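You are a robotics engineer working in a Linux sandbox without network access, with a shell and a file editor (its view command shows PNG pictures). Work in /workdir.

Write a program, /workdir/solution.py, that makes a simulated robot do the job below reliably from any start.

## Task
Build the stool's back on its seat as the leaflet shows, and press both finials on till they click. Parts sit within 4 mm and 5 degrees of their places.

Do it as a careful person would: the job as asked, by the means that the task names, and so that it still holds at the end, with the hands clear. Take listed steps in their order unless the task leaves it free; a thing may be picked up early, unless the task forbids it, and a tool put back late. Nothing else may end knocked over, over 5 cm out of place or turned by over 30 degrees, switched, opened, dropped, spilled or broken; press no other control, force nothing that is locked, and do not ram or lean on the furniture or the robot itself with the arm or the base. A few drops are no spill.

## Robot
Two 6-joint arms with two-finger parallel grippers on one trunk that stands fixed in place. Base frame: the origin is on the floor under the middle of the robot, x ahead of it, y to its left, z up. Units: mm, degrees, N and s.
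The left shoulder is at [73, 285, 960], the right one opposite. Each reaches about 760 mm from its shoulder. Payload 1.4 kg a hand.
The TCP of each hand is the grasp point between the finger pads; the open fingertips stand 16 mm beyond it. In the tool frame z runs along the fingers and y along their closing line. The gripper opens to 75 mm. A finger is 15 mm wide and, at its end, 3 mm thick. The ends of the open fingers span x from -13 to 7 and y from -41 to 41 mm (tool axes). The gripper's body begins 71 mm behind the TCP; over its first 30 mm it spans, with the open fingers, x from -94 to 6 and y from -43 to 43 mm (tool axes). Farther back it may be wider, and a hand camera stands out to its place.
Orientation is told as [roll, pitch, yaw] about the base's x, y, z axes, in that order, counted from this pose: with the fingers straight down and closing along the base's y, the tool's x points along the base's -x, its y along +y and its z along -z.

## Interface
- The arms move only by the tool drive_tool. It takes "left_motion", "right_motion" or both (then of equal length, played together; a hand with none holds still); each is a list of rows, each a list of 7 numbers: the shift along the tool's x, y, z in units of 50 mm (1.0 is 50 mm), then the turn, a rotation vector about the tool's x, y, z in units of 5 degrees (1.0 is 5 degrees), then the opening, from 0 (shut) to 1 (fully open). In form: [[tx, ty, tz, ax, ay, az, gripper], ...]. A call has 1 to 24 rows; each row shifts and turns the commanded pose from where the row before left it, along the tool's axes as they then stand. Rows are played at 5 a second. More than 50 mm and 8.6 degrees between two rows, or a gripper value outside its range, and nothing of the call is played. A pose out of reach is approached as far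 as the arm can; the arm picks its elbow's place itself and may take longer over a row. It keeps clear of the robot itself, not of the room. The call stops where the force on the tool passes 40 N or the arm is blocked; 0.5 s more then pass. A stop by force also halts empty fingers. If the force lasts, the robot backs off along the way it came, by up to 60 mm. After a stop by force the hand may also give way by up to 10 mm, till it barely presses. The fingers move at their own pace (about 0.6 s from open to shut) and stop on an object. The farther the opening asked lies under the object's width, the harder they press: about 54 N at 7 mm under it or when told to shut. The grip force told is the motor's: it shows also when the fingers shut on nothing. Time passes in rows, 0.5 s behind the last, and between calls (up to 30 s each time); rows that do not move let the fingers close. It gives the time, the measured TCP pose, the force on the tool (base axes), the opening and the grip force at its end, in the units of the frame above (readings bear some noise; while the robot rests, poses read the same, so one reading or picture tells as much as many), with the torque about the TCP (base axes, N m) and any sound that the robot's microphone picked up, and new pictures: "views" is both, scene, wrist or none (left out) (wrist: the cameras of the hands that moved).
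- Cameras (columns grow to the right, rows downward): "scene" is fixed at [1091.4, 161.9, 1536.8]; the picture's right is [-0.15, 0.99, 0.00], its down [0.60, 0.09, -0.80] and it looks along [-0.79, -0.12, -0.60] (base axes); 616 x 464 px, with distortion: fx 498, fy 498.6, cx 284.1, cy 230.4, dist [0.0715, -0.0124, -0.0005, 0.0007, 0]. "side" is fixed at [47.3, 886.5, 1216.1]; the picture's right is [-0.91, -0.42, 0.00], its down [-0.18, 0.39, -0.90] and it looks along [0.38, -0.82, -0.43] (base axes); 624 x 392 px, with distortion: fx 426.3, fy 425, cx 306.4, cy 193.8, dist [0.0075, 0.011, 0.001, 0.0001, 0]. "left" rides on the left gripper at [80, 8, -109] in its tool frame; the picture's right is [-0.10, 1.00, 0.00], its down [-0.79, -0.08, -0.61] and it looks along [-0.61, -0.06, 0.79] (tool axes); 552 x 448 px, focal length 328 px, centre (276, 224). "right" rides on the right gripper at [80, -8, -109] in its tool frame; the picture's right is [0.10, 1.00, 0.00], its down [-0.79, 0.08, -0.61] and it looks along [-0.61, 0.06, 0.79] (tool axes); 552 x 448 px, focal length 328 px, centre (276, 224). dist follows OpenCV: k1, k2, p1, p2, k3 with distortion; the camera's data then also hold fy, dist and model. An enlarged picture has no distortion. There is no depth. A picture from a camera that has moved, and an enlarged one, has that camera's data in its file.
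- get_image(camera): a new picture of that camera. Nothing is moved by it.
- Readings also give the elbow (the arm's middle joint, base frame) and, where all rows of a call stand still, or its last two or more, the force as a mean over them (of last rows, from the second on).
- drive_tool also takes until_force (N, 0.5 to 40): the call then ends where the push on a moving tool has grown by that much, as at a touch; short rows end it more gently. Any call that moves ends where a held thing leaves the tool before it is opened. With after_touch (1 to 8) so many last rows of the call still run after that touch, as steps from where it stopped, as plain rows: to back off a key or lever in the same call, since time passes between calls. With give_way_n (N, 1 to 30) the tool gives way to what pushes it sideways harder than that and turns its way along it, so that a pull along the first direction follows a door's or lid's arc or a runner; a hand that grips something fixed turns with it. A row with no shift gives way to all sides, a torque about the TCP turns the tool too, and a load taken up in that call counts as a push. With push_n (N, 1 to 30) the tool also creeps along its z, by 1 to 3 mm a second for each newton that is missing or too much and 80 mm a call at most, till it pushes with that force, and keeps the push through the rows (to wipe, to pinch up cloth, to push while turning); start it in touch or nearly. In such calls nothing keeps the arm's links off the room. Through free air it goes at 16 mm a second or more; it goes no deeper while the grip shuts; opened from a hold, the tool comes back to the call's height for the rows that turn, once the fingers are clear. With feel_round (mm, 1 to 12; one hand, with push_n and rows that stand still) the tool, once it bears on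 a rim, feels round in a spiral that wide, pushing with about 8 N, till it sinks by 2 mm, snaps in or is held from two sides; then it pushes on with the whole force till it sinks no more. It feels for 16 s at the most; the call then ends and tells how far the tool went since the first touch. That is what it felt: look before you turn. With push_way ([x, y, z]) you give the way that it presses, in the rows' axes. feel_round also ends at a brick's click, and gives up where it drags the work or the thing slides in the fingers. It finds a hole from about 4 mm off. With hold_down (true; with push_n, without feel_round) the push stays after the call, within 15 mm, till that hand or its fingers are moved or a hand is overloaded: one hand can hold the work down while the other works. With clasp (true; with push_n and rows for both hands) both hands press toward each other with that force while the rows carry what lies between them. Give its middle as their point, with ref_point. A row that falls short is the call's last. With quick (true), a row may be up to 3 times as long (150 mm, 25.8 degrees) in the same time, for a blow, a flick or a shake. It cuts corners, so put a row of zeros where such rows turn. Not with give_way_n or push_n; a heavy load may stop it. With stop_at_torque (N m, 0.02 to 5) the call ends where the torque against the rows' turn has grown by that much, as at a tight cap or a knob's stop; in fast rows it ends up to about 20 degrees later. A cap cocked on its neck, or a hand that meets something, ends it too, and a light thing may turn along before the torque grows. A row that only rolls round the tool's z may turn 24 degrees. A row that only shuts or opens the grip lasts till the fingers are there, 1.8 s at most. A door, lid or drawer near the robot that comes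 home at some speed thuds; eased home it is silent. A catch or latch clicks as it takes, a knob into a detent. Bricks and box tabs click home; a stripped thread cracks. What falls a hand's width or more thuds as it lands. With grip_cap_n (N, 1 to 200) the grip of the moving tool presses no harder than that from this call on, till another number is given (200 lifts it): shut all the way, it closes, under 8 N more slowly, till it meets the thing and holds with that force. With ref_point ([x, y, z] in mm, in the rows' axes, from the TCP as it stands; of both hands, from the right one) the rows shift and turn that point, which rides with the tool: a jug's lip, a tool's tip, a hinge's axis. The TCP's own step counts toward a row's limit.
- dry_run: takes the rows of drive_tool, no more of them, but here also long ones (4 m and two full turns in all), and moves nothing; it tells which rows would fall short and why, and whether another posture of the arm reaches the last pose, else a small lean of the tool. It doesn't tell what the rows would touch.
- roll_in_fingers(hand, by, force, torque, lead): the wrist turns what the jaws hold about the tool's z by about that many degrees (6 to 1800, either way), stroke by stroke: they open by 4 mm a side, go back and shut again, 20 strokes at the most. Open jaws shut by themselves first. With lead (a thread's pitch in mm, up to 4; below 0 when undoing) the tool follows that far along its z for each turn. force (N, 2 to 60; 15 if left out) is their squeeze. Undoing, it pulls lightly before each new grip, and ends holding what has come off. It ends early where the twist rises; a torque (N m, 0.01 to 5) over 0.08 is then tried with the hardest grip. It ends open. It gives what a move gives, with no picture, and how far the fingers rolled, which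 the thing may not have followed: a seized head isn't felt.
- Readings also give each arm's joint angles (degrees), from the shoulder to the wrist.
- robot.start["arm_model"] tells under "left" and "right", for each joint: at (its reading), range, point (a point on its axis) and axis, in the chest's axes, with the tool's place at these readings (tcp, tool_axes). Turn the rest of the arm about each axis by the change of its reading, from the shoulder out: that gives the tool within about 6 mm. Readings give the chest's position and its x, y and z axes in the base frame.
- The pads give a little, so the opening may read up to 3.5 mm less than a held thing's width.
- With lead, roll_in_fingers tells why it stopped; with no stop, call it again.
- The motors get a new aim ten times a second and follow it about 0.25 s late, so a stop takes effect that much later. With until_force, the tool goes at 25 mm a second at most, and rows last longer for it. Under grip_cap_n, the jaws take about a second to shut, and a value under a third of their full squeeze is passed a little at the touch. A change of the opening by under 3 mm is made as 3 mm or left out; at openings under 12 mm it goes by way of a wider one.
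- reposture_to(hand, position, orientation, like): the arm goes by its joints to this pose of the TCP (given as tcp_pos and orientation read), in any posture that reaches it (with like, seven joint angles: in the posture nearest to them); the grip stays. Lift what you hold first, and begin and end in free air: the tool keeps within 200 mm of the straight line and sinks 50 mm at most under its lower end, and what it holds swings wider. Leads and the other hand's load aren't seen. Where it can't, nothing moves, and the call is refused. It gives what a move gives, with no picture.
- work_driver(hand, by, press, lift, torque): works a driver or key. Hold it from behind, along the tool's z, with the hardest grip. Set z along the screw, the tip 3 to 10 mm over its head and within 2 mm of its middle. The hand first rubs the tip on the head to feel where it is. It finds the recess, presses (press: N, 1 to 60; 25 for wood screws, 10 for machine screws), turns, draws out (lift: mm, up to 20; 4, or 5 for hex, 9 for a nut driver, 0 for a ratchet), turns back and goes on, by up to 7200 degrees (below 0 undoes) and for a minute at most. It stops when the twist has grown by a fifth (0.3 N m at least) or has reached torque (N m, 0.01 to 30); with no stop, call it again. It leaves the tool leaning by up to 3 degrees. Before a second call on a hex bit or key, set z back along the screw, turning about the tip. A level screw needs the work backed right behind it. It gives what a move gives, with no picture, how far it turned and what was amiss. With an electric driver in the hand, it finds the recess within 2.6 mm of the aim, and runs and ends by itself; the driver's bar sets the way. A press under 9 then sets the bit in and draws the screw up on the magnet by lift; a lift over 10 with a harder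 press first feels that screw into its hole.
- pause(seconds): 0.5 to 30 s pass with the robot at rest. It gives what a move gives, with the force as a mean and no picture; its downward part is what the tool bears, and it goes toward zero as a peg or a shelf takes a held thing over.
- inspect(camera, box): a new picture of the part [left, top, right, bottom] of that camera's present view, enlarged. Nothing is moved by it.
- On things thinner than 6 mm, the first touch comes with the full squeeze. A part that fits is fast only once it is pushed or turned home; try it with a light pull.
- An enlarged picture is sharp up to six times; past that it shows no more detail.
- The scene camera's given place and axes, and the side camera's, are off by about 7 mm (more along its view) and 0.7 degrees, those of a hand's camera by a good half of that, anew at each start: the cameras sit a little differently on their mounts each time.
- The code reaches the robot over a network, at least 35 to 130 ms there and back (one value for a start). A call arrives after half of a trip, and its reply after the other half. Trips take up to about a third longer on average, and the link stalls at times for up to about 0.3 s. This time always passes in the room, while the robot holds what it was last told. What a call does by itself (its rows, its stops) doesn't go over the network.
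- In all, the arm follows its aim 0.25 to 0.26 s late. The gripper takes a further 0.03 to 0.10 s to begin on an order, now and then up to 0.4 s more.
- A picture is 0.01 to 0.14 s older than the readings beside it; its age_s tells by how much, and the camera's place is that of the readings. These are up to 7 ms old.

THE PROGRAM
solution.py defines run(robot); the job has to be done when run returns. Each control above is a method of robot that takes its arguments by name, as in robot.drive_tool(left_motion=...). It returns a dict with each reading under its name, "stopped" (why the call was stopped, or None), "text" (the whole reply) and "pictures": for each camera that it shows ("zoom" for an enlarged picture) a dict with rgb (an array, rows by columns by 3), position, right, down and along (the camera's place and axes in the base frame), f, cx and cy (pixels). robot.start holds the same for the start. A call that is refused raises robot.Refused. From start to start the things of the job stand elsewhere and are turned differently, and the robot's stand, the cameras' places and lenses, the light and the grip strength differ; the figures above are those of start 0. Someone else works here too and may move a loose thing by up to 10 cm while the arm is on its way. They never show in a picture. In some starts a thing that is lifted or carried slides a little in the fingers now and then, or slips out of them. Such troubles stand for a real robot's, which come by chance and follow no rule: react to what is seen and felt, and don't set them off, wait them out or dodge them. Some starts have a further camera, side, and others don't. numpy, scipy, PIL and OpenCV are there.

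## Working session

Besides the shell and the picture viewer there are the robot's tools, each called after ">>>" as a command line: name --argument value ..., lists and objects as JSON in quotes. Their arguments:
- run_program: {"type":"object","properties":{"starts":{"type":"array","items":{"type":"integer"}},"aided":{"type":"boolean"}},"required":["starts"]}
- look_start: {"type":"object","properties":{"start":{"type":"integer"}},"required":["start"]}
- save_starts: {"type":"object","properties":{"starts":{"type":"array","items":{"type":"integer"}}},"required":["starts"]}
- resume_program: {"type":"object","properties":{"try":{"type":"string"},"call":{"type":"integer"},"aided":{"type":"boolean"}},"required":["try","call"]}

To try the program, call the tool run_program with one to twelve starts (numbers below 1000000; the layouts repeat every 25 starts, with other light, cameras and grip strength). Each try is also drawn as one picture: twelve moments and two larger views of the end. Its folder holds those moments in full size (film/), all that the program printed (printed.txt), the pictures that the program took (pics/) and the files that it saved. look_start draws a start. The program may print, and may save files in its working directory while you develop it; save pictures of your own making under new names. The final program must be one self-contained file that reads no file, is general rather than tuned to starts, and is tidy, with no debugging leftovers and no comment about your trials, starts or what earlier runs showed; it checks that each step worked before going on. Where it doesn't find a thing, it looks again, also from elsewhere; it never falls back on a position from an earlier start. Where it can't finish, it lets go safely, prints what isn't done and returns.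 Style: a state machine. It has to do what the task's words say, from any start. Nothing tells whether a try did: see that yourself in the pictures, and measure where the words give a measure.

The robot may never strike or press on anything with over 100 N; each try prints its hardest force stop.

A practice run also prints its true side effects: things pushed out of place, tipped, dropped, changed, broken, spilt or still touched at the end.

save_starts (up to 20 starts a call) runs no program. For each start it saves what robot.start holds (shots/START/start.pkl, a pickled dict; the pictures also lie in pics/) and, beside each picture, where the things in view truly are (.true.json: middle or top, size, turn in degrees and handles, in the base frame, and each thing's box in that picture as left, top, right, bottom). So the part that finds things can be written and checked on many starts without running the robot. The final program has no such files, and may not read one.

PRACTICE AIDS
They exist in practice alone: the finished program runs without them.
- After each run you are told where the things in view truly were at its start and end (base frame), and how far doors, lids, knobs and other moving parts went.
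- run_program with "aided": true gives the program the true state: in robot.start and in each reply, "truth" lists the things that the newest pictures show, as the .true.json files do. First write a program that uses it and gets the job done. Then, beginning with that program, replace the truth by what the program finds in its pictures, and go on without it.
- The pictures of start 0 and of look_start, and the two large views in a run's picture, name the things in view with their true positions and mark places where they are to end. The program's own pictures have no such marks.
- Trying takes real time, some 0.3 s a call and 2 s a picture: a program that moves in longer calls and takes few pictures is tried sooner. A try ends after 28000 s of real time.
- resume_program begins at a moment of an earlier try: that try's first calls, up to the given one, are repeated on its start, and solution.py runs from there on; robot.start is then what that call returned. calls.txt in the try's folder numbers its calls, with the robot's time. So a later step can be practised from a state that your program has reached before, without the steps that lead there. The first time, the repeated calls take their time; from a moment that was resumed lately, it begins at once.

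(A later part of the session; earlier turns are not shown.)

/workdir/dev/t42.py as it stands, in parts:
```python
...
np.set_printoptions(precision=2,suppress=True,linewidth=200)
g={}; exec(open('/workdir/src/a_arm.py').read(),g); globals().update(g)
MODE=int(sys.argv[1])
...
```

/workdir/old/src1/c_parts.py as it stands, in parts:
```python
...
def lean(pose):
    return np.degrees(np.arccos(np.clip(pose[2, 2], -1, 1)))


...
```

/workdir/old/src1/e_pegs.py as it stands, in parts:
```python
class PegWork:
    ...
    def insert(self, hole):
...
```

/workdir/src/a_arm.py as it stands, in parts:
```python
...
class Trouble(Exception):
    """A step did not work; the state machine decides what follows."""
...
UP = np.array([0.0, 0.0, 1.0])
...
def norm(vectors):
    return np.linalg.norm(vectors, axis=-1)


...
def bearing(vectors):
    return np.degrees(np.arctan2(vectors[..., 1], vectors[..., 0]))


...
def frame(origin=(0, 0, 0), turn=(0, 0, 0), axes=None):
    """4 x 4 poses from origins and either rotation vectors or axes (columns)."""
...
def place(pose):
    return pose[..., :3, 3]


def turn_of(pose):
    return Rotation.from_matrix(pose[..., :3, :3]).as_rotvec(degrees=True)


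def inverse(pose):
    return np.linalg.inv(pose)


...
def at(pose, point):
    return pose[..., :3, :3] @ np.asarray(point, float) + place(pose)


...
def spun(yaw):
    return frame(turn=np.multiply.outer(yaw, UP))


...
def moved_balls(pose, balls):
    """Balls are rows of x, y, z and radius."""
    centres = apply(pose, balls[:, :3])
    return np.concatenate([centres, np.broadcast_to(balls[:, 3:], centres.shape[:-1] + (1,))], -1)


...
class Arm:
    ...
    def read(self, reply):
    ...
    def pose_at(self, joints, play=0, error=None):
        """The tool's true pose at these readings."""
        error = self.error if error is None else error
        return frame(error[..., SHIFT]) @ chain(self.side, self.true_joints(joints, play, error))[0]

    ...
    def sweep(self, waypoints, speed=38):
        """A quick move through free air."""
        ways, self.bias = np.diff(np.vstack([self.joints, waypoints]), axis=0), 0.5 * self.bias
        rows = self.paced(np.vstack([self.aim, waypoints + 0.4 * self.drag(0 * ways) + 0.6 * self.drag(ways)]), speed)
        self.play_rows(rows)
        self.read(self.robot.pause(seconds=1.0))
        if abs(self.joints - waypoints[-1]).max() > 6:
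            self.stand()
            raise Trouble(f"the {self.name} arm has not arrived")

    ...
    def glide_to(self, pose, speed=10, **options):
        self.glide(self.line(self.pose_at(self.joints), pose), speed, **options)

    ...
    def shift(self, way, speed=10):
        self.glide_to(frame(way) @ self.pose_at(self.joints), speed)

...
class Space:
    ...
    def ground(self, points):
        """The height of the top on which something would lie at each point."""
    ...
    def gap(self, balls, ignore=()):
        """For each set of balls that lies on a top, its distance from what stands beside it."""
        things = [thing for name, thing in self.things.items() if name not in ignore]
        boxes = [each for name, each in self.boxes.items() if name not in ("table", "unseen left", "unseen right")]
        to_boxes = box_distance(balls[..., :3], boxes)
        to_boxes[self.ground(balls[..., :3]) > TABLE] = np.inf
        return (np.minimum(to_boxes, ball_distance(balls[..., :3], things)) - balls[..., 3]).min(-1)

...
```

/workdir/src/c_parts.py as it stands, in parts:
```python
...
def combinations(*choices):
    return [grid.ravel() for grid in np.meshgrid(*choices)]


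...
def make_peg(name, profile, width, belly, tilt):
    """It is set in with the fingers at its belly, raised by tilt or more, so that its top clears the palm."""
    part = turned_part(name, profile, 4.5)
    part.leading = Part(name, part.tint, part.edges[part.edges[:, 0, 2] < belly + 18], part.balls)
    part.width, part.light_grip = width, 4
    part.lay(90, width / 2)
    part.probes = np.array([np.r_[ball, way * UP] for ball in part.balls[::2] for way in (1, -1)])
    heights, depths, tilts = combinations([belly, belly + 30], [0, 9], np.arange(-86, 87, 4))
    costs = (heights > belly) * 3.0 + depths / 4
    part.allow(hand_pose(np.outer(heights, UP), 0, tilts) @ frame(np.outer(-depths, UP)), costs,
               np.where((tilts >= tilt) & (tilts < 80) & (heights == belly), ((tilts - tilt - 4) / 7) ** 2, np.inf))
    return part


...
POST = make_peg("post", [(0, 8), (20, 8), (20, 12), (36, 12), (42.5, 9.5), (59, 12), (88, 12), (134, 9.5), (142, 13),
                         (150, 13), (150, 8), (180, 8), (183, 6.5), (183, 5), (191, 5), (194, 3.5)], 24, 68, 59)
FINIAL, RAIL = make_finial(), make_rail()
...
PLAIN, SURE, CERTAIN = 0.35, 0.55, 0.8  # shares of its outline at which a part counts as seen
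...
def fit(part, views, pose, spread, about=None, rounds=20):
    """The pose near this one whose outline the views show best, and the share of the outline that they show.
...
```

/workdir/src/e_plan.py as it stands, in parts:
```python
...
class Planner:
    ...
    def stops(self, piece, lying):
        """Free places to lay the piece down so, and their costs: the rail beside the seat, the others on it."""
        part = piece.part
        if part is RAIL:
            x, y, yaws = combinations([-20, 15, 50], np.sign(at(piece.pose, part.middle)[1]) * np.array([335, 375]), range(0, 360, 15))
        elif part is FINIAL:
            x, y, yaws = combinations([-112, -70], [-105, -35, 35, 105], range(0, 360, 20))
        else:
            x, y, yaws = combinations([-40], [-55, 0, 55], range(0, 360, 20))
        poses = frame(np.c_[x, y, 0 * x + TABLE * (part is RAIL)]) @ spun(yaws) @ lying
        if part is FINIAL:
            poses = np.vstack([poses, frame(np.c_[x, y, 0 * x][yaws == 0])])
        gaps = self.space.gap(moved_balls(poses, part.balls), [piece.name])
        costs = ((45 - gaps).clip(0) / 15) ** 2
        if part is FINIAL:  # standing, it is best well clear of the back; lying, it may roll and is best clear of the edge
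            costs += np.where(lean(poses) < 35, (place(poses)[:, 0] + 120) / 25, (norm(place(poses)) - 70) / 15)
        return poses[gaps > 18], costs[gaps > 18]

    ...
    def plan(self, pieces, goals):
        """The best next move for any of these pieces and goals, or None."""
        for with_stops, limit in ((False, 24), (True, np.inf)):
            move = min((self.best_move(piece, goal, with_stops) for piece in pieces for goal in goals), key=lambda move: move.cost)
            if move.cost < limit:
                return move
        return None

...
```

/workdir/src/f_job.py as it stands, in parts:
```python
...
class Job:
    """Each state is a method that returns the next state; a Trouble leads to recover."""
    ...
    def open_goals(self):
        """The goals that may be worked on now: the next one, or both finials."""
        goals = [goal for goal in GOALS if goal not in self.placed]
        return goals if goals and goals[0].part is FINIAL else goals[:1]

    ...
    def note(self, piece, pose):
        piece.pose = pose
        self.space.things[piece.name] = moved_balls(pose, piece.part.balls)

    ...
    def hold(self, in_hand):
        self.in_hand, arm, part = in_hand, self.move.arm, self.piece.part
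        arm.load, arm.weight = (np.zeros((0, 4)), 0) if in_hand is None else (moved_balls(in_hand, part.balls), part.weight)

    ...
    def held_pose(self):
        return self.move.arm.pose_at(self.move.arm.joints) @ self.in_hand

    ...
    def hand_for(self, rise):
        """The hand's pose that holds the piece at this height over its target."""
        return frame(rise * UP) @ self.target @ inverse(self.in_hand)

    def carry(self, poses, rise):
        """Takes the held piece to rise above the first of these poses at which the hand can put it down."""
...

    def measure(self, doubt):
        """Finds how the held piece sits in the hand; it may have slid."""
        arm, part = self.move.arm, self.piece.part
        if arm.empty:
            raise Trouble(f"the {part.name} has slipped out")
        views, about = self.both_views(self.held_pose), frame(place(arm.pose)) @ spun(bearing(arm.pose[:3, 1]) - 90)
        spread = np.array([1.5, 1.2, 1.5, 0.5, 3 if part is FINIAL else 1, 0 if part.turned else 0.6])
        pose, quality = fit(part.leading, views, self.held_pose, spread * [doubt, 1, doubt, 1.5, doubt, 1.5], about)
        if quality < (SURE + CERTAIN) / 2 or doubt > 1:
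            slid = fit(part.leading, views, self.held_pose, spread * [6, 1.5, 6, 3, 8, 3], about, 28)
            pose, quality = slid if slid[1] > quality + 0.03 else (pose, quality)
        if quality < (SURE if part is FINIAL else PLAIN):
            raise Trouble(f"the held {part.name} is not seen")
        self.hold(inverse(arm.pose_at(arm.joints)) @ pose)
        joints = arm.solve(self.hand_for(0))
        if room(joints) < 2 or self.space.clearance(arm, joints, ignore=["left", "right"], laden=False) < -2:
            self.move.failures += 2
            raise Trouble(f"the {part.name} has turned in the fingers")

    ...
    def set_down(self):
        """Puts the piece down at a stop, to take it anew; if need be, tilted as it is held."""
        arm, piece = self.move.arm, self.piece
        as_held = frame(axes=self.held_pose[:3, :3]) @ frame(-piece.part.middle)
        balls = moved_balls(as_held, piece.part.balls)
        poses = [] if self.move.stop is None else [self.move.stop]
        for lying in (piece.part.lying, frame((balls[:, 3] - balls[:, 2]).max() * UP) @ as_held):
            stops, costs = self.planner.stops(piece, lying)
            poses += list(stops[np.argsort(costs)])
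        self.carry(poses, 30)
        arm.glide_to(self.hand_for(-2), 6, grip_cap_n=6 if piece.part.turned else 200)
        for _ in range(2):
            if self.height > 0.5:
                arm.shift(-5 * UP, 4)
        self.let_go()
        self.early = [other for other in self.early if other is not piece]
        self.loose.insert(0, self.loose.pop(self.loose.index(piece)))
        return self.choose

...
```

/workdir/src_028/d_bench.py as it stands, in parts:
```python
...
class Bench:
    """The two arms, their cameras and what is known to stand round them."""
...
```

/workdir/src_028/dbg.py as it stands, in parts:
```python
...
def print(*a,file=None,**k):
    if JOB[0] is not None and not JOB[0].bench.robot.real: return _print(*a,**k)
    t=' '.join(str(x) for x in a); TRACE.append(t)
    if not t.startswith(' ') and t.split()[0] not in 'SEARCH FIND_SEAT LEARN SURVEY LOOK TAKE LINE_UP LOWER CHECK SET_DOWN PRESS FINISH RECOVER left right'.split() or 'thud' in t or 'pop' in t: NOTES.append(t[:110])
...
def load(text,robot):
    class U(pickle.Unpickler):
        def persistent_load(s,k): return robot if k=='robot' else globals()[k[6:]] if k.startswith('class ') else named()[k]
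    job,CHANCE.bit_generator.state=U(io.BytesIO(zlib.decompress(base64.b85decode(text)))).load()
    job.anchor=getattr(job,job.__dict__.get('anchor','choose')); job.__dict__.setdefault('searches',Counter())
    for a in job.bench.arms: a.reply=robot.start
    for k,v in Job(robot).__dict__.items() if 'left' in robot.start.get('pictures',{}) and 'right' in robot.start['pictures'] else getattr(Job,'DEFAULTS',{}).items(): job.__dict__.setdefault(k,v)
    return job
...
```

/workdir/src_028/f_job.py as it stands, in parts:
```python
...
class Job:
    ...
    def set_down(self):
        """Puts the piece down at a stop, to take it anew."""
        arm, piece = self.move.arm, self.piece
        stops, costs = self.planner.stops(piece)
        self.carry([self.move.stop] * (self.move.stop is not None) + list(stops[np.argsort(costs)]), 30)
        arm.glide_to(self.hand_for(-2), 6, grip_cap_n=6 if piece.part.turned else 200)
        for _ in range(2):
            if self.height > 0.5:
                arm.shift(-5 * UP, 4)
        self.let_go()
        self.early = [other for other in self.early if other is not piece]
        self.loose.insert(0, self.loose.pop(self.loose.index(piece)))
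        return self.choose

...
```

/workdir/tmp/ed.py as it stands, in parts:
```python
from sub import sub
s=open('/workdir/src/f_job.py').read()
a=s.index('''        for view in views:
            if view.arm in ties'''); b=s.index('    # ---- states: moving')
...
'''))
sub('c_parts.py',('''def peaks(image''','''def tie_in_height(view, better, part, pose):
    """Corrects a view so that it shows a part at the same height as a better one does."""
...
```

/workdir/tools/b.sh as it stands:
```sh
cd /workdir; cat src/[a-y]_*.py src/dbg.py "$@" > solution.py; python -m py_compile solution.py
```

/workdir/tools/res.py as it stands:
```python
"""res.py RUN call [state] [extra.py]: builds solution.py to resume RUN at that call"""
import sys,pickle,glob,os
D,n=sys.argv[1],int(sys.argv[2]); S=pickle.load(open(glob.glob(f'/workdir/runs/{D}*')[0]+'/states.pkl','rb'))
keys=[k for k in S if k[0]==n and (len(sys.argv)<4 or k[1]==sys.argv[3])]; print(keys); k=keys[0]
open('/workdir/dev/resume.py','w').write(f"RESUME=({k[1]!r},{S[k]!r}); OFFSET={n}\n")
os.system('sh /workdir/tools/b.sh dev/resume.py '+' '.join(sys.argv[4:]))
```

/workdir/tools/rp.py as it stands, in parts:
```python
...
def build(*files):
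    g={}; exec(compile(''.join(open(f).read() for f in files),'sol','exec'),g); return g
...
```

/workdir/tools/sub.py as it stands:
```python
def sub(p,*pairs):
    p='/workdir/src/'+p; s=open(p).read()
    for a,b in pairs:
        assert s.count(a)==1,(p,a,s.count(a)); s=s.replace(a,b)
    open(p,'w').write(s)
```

```bash
cd /workdir && PYTHONPATH=tools python - <<'EOF'
from sub import sub
sub('f_job.py',
('''        """Puts the piece down at a stop, to take it anew; if need be, tilted as it is held."""
        arm, piece = self.move.arm, self.piece
        as_held = frame(axes=self.held_pose[:3, :3]) @ frame(-piece.part.middle)
        balls = moved_balls(as_held, piece.part.balls)
        poses = [] if self.move.stop is None else [self.move.stop]
        for lying in (piece.part.lying, frame((balls[:, 3] - balls[:, 2]).max() * UP) @ as_held):
            stops, costs = self.planner.stops(piece, lying)
            poses += list(stops[np.argsort(costs)])
        self.carry(poses, 30)
        arm.glide_to(self.hand_for(-2), 6, grip_cap_n=6 if piece.part.turned else 200)
        for _ in range(2):
            if self.height > 0.5:
                arm.shift(-5 * UP, 4)
        self.let_go()
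''','''        """Puts the piece down at a stop, to take it anew."""
        arm, piece = self.move.arm, self.piece
        self.carry(self.stops(), 30)
        if piece.part is FINIAL and self.has_slid():
            self.carry(self.stops(), 30)
        for rise in (4, 1, -2):
            arm.glide_to(self.hand_for(rise), 6, grip_cap_n=6 if piece.part.turned else 200)
            if self.height > rise + 1.5:
                break
        arm.shift(0.5 * UP, 4)  # a strained arm would spring aside when the fingers open
        self.let_go()
'''),
('''    def measure(self, doubt):
''','''    def stops(self):
        """Poses in which to put the held piece down: as planned, as it rests best, and tilted as it is held."""
        part = self.piece.part
        as_held = frame(axes=self.held_pose[:3, :3]) @ frame(-part.middle)
        balls = moved_balls(as_held, part.balls)
        poses = [] if self.move.stop is None else [self.move.stop]
        for lying in (part.lying, frame((balls[:, 3] - balls[:, 2]).max() * UP) @ as_held):
            stops, costs = self.planner.stops(self.piece, lying)
            poses += list(stops[np.argsort(costs)])
        return poses

    def has_slid(self):
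        """Whether the hand's own camera shows the finial clearly otherwise than it is thought to be held."""
        arm, pose = self.move.arm, self.held_pose
        if arm.empty:
            raise Trouble("the finial has slipped out")
        view = self.bench.picture(arm, moved_balls(pose, FINIAL.balls)[:, :3], [self.piece.name])
        about = frame(at(pose, FINIAL.middle), axes=arm.pose[:3, :3])
        (_, usual), (slid, quality) = (fit(FINIAL, [view], pose, spread, about)
                                       for spread in ([1.5, 1, 1.5, 0, 2, 0], [5, 1, 5, 2, 16, 2]))
        if quality < max(usual + 0.1, SURE):
            return False
        self.hold(inverse(arm.pose_at(arm.joints)) @ slid)
        return True

    def measure(self, doubt):
'''))
sub('a_arm.py',
('''        if abs(self.joints - waypoints[-1]).max() > 6:
''','''        miss = inverse(self.pose_at(waypoints[-1])) @ self.pose_at(self.joints)
        if norm(place(miss)) > 35 or norm(turn_of(miss)) > 8:
'''))
EOF
cat > dev/sdpics.py <<'EOF'

_pic=Bench.picture
def picture(s,arm,around=None,ignore=()):
    v=_pic(s,arm,around,ignore); cv2.imwrite(f'v_{s.robot.n}.png',v.rgb[...,::-1]); return v
Bench.picture=picture
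_lg=Job.let_go
def let_go(s):
    _lg(s); r=s.bench.robot.get_image(camera=s.move.arm.name)
    print('TRUTH',[(t['name'],t.get('middle',t.get('centre'))) for t in r.get('truth',[]) if 'finial' in t['name']])
Job.let_go=let_go
STOP_AT=lambda s,name:name=='choose'
EOF
python tools/res.py 029_start207 448 take dev/sdpics.py
```

```text
[(448, 'take')]
```

>>> resume_program --try "runs/029_start207" --call 448 --aided true

```text
start 207: the program ran to its end; ended at 1031 s after 18 calls; force stops 0; side effects: none; picture: runs/031_start207/film.png
truly, at the start (base frame, mm): back post middle [525.0, -290.0, 842.0], turned -90.0 degrees; spindle middle [455.0, -150.0, 827.0], turned -90.0 degrees; spindle middle [385.0, -220.0, 827.0], turned -90.0 degrees; spindle middle [455.0, -220.0, 827.0], turned -90.0 degrees; spindle middle [455.0, -290.0, 827.0], turned -90.0 degrees; spindle middle [525.0, -220.0, 827.0], turned -90.0 degrees; spindle middle [385.0, -150.0, 827.0], turned -90.0 degrees; back post middle [525.0, -150.0, 842.0], turned -90.0 degrees; back rail middle [392.0, 428.0, 756.0], turned 172.0 degrees; ball finial middle [470.0, -417.0, 754.0], turned -144.0 degrees; ball finial middle [620.0, -3.0, 754.0], turned 55.0 degrees; stool seat middle [408.0, 100.0, 754.0], turned -90.0 degrees
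truly, at the end (base frame, mm): back post middle [450.0, -22.0, 845.0], turned -65.0 degrees; spindle middle [515.0, 36.0, 830.0], turned -78.0 degrees; spindle middle [530.0, 122.0, 830.0], turned -58.0 degrees; spindle middle [530.0, 78.0, 830.0], turned -53.0 degrees; spindle middle [515.0, 164.0, 830.0], turned -37.0 degrees; spindle middle [488.0, 1.0, 830.0], turned -61.0 degrees; spindle middle [487.0, 199.0, 830.0], turned -51.0 degrees; back post middle [449.0, 222.0, 845.0], turned -85.0 degrees; back rail middle [489.0, 100.0, 914.0], turned -90.0 degrees; ball finial middle [289.0, 193.0, 786.0], turned -59.0 degrees; ball finial middle [450.0, 222.0, 949.0], turned -28.0 degrees; stool seat middle [408.0, 100.0, 754.0], turned -90.0 degrees
TRUTH [('ball finial', [289.0, 193.0, 786.0]), ('ball finial', [450.0, 222.0, 949.0])] | END #466 t=1031 placed 10
```

```bash
cd /workdir && cat runs/031_start207/trace.txt | cut -c1-160; rm -f tmp/a.png; python - <<'EOF'
import cv2,glob,numpy as np
fs=sorted(glob.glob('runs/031_start207/v_*.png'))+sorted(glob.glob('runs/031_start207/pics/*.png'))[-1:]
ims=[cv2.resize(cv2.imread(f),(552,448)) for f in fs]; print(fs)
cv2.imwrite('tmp/a.png',np.hstack(ims))
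EOF
```

```text
TAKE #448 t=0 left finial no. 11 at [-92.5 -12.3  15. ] cost 25 tilt 39 head -114 -> (array([-112.,  105.,   22.]), 0)
   fit finial #451 l [-104.5  -31.7    9.5] moved [-2.9  0.2 -1.3] lean 79.0@65 yaw 65.2 q 0.91
   approach left 3 miss [1.3 0.4 0.8] bias [ 0.6 -0.   0.3 -0.9  0.5  0.2]
SET_DOWN #457 t=1014 
   fit finial #460 l [-110.6  101.7   26.6] moved [-0.3 -1.6 -2.5] lean 0.2@168 yaw -90.3 q 0.91
   fit finial #460 l [-110.6   97.3   27. ] moved [-0.4 -1.6 -2.6] lean 11.7@90 yaw -89.8 q 0.87
   release: off [-0.5 -0.1  3.8] lean 0.3@-83 yaw -90.5 F [ 1.4 -1.7  0. ] w 28.9
TRUTH [('ball finial', [289.0, 193.0, 786.0]), ('ball finial', [450.0, 222.0, 949.0])]
END #466 t=1031 placed 10
['runs/031_start207/v_451.png', 'runs/031_start207/v_460.png', 'runs/031_start207/pics/519_left.png']
```

View /workdir/tmp/a.png

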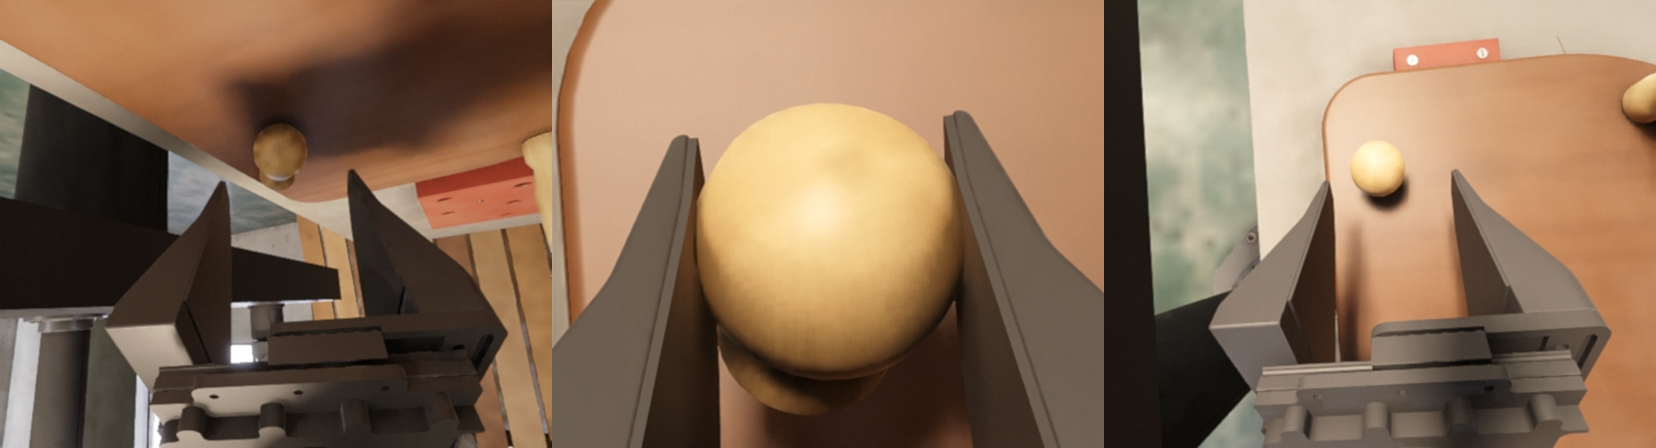

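```bash
cd /workdir && PYTHONPATH=tools python - <<'EOF'
from sub import sub
import re
s=open('src/f_job.py').read()
a=s.index('    def has_slid(self):'); b=s.index('    def measure(self, doubt):')
open('src/f_job.py','w').write(s[:a]+s[b:])
sub('f_job.py',('''        if piece.part is FINIAL and self.has_slid():
            self.carry(self.stops(), 30)
''',''))
sub('e_plan.py',("combinations([-112, -70], [-105, -35, 35, 105]","combinations([-92, -55], [-100, -35, 35, 100]"),
("(place(poses)[:, 0] + 120) / 25","(place(poses)[:, 0] + 100) / 25"))
EOF
(OMP_NUM_THREADS=1 timeout 570 python tools/kin.py 0 1 2 3 4 5 6 7 8 9 10 11 fin > tmp/k1.txt 2>&1 &) ; OMP_NUM_THREADS=1 timeout 570 python tools/kin.py 12 13 14 15 16 17 18 19 20 21 22 23 24 fin > tmp/k2.txt 2>&1; sleep 3; cat tmp/k1.txt tmp/k2.txt | cut -c1-200
```

```text
0 (0, 0) placed 11 rF27* lF4 rF24* rF4 t 188 cpu 21 
1 (1, 0) placed 11 rF40* rF6 rF27* lF6 t 189 cpu 17 
2 (0, 1) placed 11 lF33* lF4 rF26* rF6 t 198 cpu 19 
3 (1, 1) placed 11 rF26* rF6 rF25* lF6 t 185 cpu 18 
4 (0, 0) placed 11 lF30* lF5 rF27* rF8 t 194 cpu 17 
5 (1, 0) placed 11 rF54* rF26* lF4 rF56* rF24* rF4 t 292 cpu 41 
6 (0, 1) placed 11 rF41* lF23* lF4 rF53* lF24* rF6 t 280 cpu 33 
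7 (1, 1) placed 11 rF30* lF4 rF27* rF6 t 191 cpu 19 
8 (0, 0) placed 11 rF26* rF6 rF27* lF8 t 186 cpu 15 
9 (1, 0) placed 11 rF26* lF4 rF44* lF24* lF6 t 235 cpu 23 
10 (0, 1) placed 11 rF27* lF5 rF26* rF6 t 194 cpu 16 
11 (1, 1) placed 11 lF50* lF23* lF5 rF55* lF27* rF8 t 285 cpu 43 
12 (0, 0) placed 11 rF24* rF5 rF28* lF6 t 196 cpu 18 
13 (1, 0) placed 11 rF24* lF5 rF28* rF8 t 192 cpu 19 
14 (0, 1) placed 11 rF53* rF26* lF5 lF40* rF7 t 252 cpu 29 
15 (1, 1) placed 11 rF24* rF4 rF27* lF6 t 191 cpu 18 
16 (0, 0) placed 11 rF24* rF5 rF35* lF5 t 189 cpu 20 
17 (1, 0) placed 11 rF44* lF23* lF4 rF43* lF25* lF5 t 268 cpu 35 
18 (0, 1) placed 11 rF25* lF5 rF36* rF6 t 191 cpu 16 
19 (1, 1) placed 11 rF36* lF5 rF26* rF6 t 194 cpu 18 
20 (0, 0) placed 11 rF66* lF23* lF5 rF28* rF8 t 238 cpu 26 
21 (1, 0) placed 11 rF53* rF24* rF5 rF27* lF5 t 230 cpu 30 
22 (0, 1) placed 11 rF54* rF22* rF3 rF26* lF5 t 235 cpu 36 
23 (1, 1) placed 11 rF26* lF7 rF27* rF8 t 186 cpu 25 
24 (0, 0) placed 11 rF25* rF5 rF26* lF6 t 192 cpu 26 
```

```bash
cd /workdir && cat tools/rp.py | head -40; cat tools/sf.py | head -30
```

```text
import sys,time
sys.path.insert(0,'/workdir/tools')
from replay import *
from mont import mont
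def build(*files):
    g={}; exec(compile(''.join(open(f).read() for f in files),'sol','exec'),g); return g
def draw(v,pts=None,col=(0,255,0),img=None,r=1):
    im=np.ascontiguousarray(v.rgb[:,:,::-1]).copy() if img is None else img
    if pts is not None and len(pts):
        for u in v.pixels(np.asarray(pts).reshape(-1,3)):
            if np.isfinite(u).all() and abs(u).max()<5000: cv2.circle(im,tuple((u*16).astype(int).tolist()),int(16*r),col,1,cv2.LINE_AA,4)
    return im
def side_on(v,P,z0,z1,half=22,k=6,axis=(0,0,1)):
    P=np.array(P,float); a=np.array(axis,float); e=np.cross(a,v.camera[:3,3]-P); e/=np.linalg.norm(e)
    z,s=np.meshgrid(np.arange(z1,z0,-1/k),np.arange(-half,half,1/k),indexing='ij')
    im=np.ascontiguousarray(v.sample(v.rgb,v.pixels(P+z[...,None]*a+s[...,None]*e))[:,:,::-1])
    for zz in range(int(np.ceil(z0/10)*10),int(z1),10):
        y=min(int((z1-zz)*k),len(im)-1); im[y,::4]=(0,255,0); cv2.putText(im,str(zz),(0,y-2),0,.4,(0,255,255),1)
    for ss in range(-20,21,5): im[::4,min(int((ss+half)*k),im.shape[1]-1)]=(255,0,0) if ss else (0,0,255)
    return im
def outline(g,v,part,pose,img=None,col=(0,255,0),r=0.8):
    p,n=part.outline(g['place'](g['inverse'](pose)@v.camera)); return draw(v,g['apply'](pose,p),col,img,r)
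"""sf.py RUN call state last: resume from a checkpoint offline with the present code; draws the fits"""
import sys; sys.path.insert(0,'/workdir/tools')
from fits import *
import pickle
def from_state(D,n,state,last,own=False,quiet=False,patch=None):
    D=glob.glob(f'/workdir/runs/{D}*')[0]
    g=build(D+'/solution.py') if own else build(*sorted(glob.glob('/workdir/src/[a-y]_*.py')),'/workdir/src/dbg.py')
    import re; m=re.search(r'OFFSET=(\d+)',open(D+'/solution.py').read()); off=int(m.group(1)) if m else 0
    S=pickle.load(open(D+'/states.pkl','rb')); R=Replay(D,last-off); R.n=n-off; R.start=R.reply(n-off)
    g.update(KEEP=True,RESUME=(state,S[n,state]),OFFSET=n)
    if patch: patch(g)
    with contextlib.redirect_stdout(io.StringIO() if quiet else sys.stdout):
        try: g['run'](R)
        except End as e: print(e)
    return g
if __name__=='__main__':
    g=from_state(sys.argv[1],int(sys.argv[2]),sys.argv[3],int(sys.argv[4]),own='own' in sys.argv)
    ims=pics(g,lambda n:True); cv2.imwrite('/workdir/tmp/a.png',mont(ims,min(4,len(ims)),448,448))
```

```bash
cd /workdir && cat > tools/lie.py <<'EOF'
import sys,glob,pickle,time; sys.path.insert(0,'/workdir/tools')
from rp import *
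src=sys.argv[1]
g=build(*sorted(glob.glob(f'/workdir/{src}/[a-y]_*.py')),'/workdir/src/dbg.py'); globals().update({k:v for k,v in g.items() if k not in('run','print')})
D='/workdir/runs/029_start210'; S=pickle.load(open(D+'/states.pkl','rb'))
class R: start={}; real=False
job=load(S[228,'choose'],R)
p=[p for p in job.loose if p.part is POST and not p.racked][0]; goal=job.open_goals[0]
def show():
    t=time.time(); m=job.planner.plan([p],[goal])
    print(at(p.pose,p.part.middle).round(),round(bearing(p.pose[:3,2])),m and ('%s %.0f'%(m.arm.name,m.cost),m.stop is not None,round(lean(m.grasp))),'%.0fs'%(time.time()-t),flush=True); return m is not None
show(); rng=np.random.default_rng(0); ok=[]
while len(ok)<int(sys.argv[2]):
    x,y=rng.uniform(-60,200),rng.uniform(-200,260); z=job.space.ground(np.array([[x,y,0.]]))[0]
    P=frame([x,y,z])@spun(rng.uniform(0,360))@POST.lying; B=moved_balls(P,POST.balls)
    if (job.space.ground(B[:,:3])>z).any() or job.space.gap(B,[p.name])<0: continue
    job.note(p,P); ok.append(show())
print(sum(ok),len(ok))
EOF
cp -r src src_t; PYTHONPATH=tools python - <<'EOF'
from sub import sub
sub('c_parts.py',("np.arange(-86, 87, 4))","np.r_[-86:87:4, 96:140:10, -136:-90:10])"),
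("costs = (heights > belly) * 3.0 + depths / 4","costs = (heights > belly) * 3.0 + depths / 4 + (abs(tilts) > 90) * 2.0"))
EOF
(OMP_NUM_THREADS=1 python tools/lie.py src_t 24 > tmp/k1.txt 2>&1 &); OMP_NUM_THREADS=1 python tools/lie.py src 24 > tmp/k2.txt 2>&1; paste tmp/k1.txt tmp/k2.txt | column -t -s$'\t' | cut -c1-140
```

```text
bash: column: command not found
```

```bash
cd /workdir && paste tmp/k1.txt tmp/k2.txt | cut -c1-140
```

```text
[60. 75. 13.] 11 None 1s	[60. 75. 13.] 11 ('left 31', True, 54) 1s
[-14. 197. -16.] -165 ('left 28', True, 94) 1s	[-14. 197. -16.] -165 ('left 28', True, 94) 1s
[18. -6. 12.] 10 ('left 37', True, 94) 1s	[18. -6. 12.] 10 ('left 30', True, 84) 1s
[-28. 108.  12.] -127 ('left 7', False, 118) 0s	[-28. 108.  12.] -127 ('left 7', False, 118) 0s
[ 66. 209. -16.] -24 ('left 29', True, 94) 1s	[ 66. 209. -16.] -24 ('left 29', True, 94) 1s
[33. 63. 12.] 116 ('left 29', True, 102) 1s	[33. 63. 12.] 116 ('left 29', True, 102) 1s
[171. -96. -16.] -136 ('right 37', True, 130) 1s	[171. -96. -16.] -136 ('right 37', True, 130) 1s
[  2. 203. -16.] 21 ('left 18', False, 106) 0s	[  2. 203. -16.] 21 ('left 18', False, 106) 0s
[  27. -131.   12.] 162 ('right 30', True, 110) 1s	[  27. -131.   12.] 162 ('right 30', True, 110) 1s
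[ -8. 233. -16.] 131 ('left 28', True, 94) 1s	[ -8. 233. -16.] 131 ('left 28', True, 94) 1s
[-33.  89.  12.] -26 ('left 28', True, 94) 1s	[-33.  89.  12.] -26 ('left 28', True, 94) 1s
[ 54. 239. -16.] 180 None 1s	[ 54. 239. -16.] 180 None 1s
[187.  12. -16.] -87 None 1s	[187.  12. -16.] -87 None 1s
[69. 43. 12.] -77 ('left 80', True, 94) 1s	[69. 43. 12.] -77 ('left 80', True, 94) 1s
[ 48. 138.  12.] -104 ('left 13', False, 110) 0s	[ 48. 138.  12.] -104 ('left 13', False, 110) 0s
[ 182. -147.  -16.] -98 ('right 70', False, 118) 1s	[ 182. -147.  -16.] -98 ('right 70', False, 118) 1s
[-21. 247. -16.] -40 ('left 13', False, 110) 0s	[-21. 247. -16.] -40 ('left 13', False, 110) 0s
[154.  21.  12.] 84 None 1s	[154.  21.  12.] 84 None 1s
[-49. 137.  12.] -139 ('left 9', False, 118) 0s	[-49. 137.  12.] -139 ('left 9', False, 118) 0s
[-53. 131.  12.] 6 ('left 28', True, 94) 1s	[-53. 131.  12.] 6 ('left 28', True, 94) 1s
[171. -96. -16.] 45 None 1s	[171. -96. -16.] 45 ('right 87', True, 54) 1s
[ 46. 219. -16.] 16 ('left 28', True, 94) 1s	[ 46. 219. -16.] 16 ('left 28', True, 94) 1s
[-57. -32.  12.] 28 ('left 10', False, 110) 0s	[-57. -32.  12.] 28 ('left 10', False, 110) 0s
[-45. -25.  12.] 155 ('right 11', False, 118) 0s	[-45. -25.  12.] 155 ('right 11', False, 118) 0s
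[ 20. -76.  12.] -49 ('right 29', True, 106) 1s	[ 20. -76.  12.] -49 ('right 29', True, 106) 1s
20 24	21 24
```

```bash
cd /workdir && rm -rf src_t && cat > dev/stop.py <<'EOF'

STOP_AT=lambda s,name:len(s.placed)>=9
EOF
python tools/res.py 029_start210 228 choose dev/stop.py
```

```text
[(228, 'choose')]
```

>>> resume_program --try "runs/029_start210" --call 228

```text
start 210: the program ran to its end; ended at 792 s after 133 calls; force stops 0; side effects: none; picture: runs/032_start210/film.png
truly, at the start (base frame, mm): back post middle [575.0, -340.0, 842.0], turned -90.0 degrees; spindle middle [505.0, -200.0, 827.0], turned -90.0 degrees; spindle middle [435.0, -270.0, 827.0], turned -90.0 degrees; spindle middle [505.0, -270.0, 827.0], turned -90.0 degrees; spindle middle [505.0, -340.0, 827.0], turned -90.0 degrees; spindle middle [575.0, -270.0, 827.0], turned -90.0 degrees; spindle middle [435.0, -200.0, 827.0], turned -90.0 degrees; back post middle [575.0, -200.0, 842.0], turned -90.0 degrees; back rail middle [505.0, 364.0, 756.0], turned 166.0 degrees; ball finial middle [663.0, -455.0, 754.0], turned 136.0 degrees; ball finial middle [336.0, -181.0, 754.0], turned 66.0 degrees; stool seat middle [458.0, 50.0, 754.0], turned -90.0 degrees
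truly, at the end (base frame, mm): back post middle [500.0, -73.0, 845.0], turned -75.0 degrees; spindle middle [565.0, -14.0, 830.0], turned -65.0 degrees; spindle middle [580.0, 72.0, 830.0], turned -32.0 degrees; spindle middle [580.0, 28.0, 830.0], turned -48.0 degrees; spindle middle [565.0, 114.0, 830.0], turned -33.0 degrees; spindle middle [537.0, -49.0, 830.0], turned -68.0 degrees; spindle middle [537.0, 149.0, 830.0], turned -44.0 degrees; back post middle [500.0, 172.0, 845.0], turned 12.0 degrees; back rail middle [539.0, 50.0, 914.0], turned -90.0 degrees; ball finial middle [661.0, -457.0, 754.0], turned -179.0 degrees; ball finial middle [336.0, -181.0, 754.0], turned 66.0 degrees; stool seat middle [457.0, 50.0, 754.0], turned -90.0 degrees; leaflet middle [822.0, 460.0, 873.0], turned -91.0 degrees
END #361 t=792 placed 9
```

```bash
cd /workdir && sh tools/b.sh
```

```text
(no output)
```

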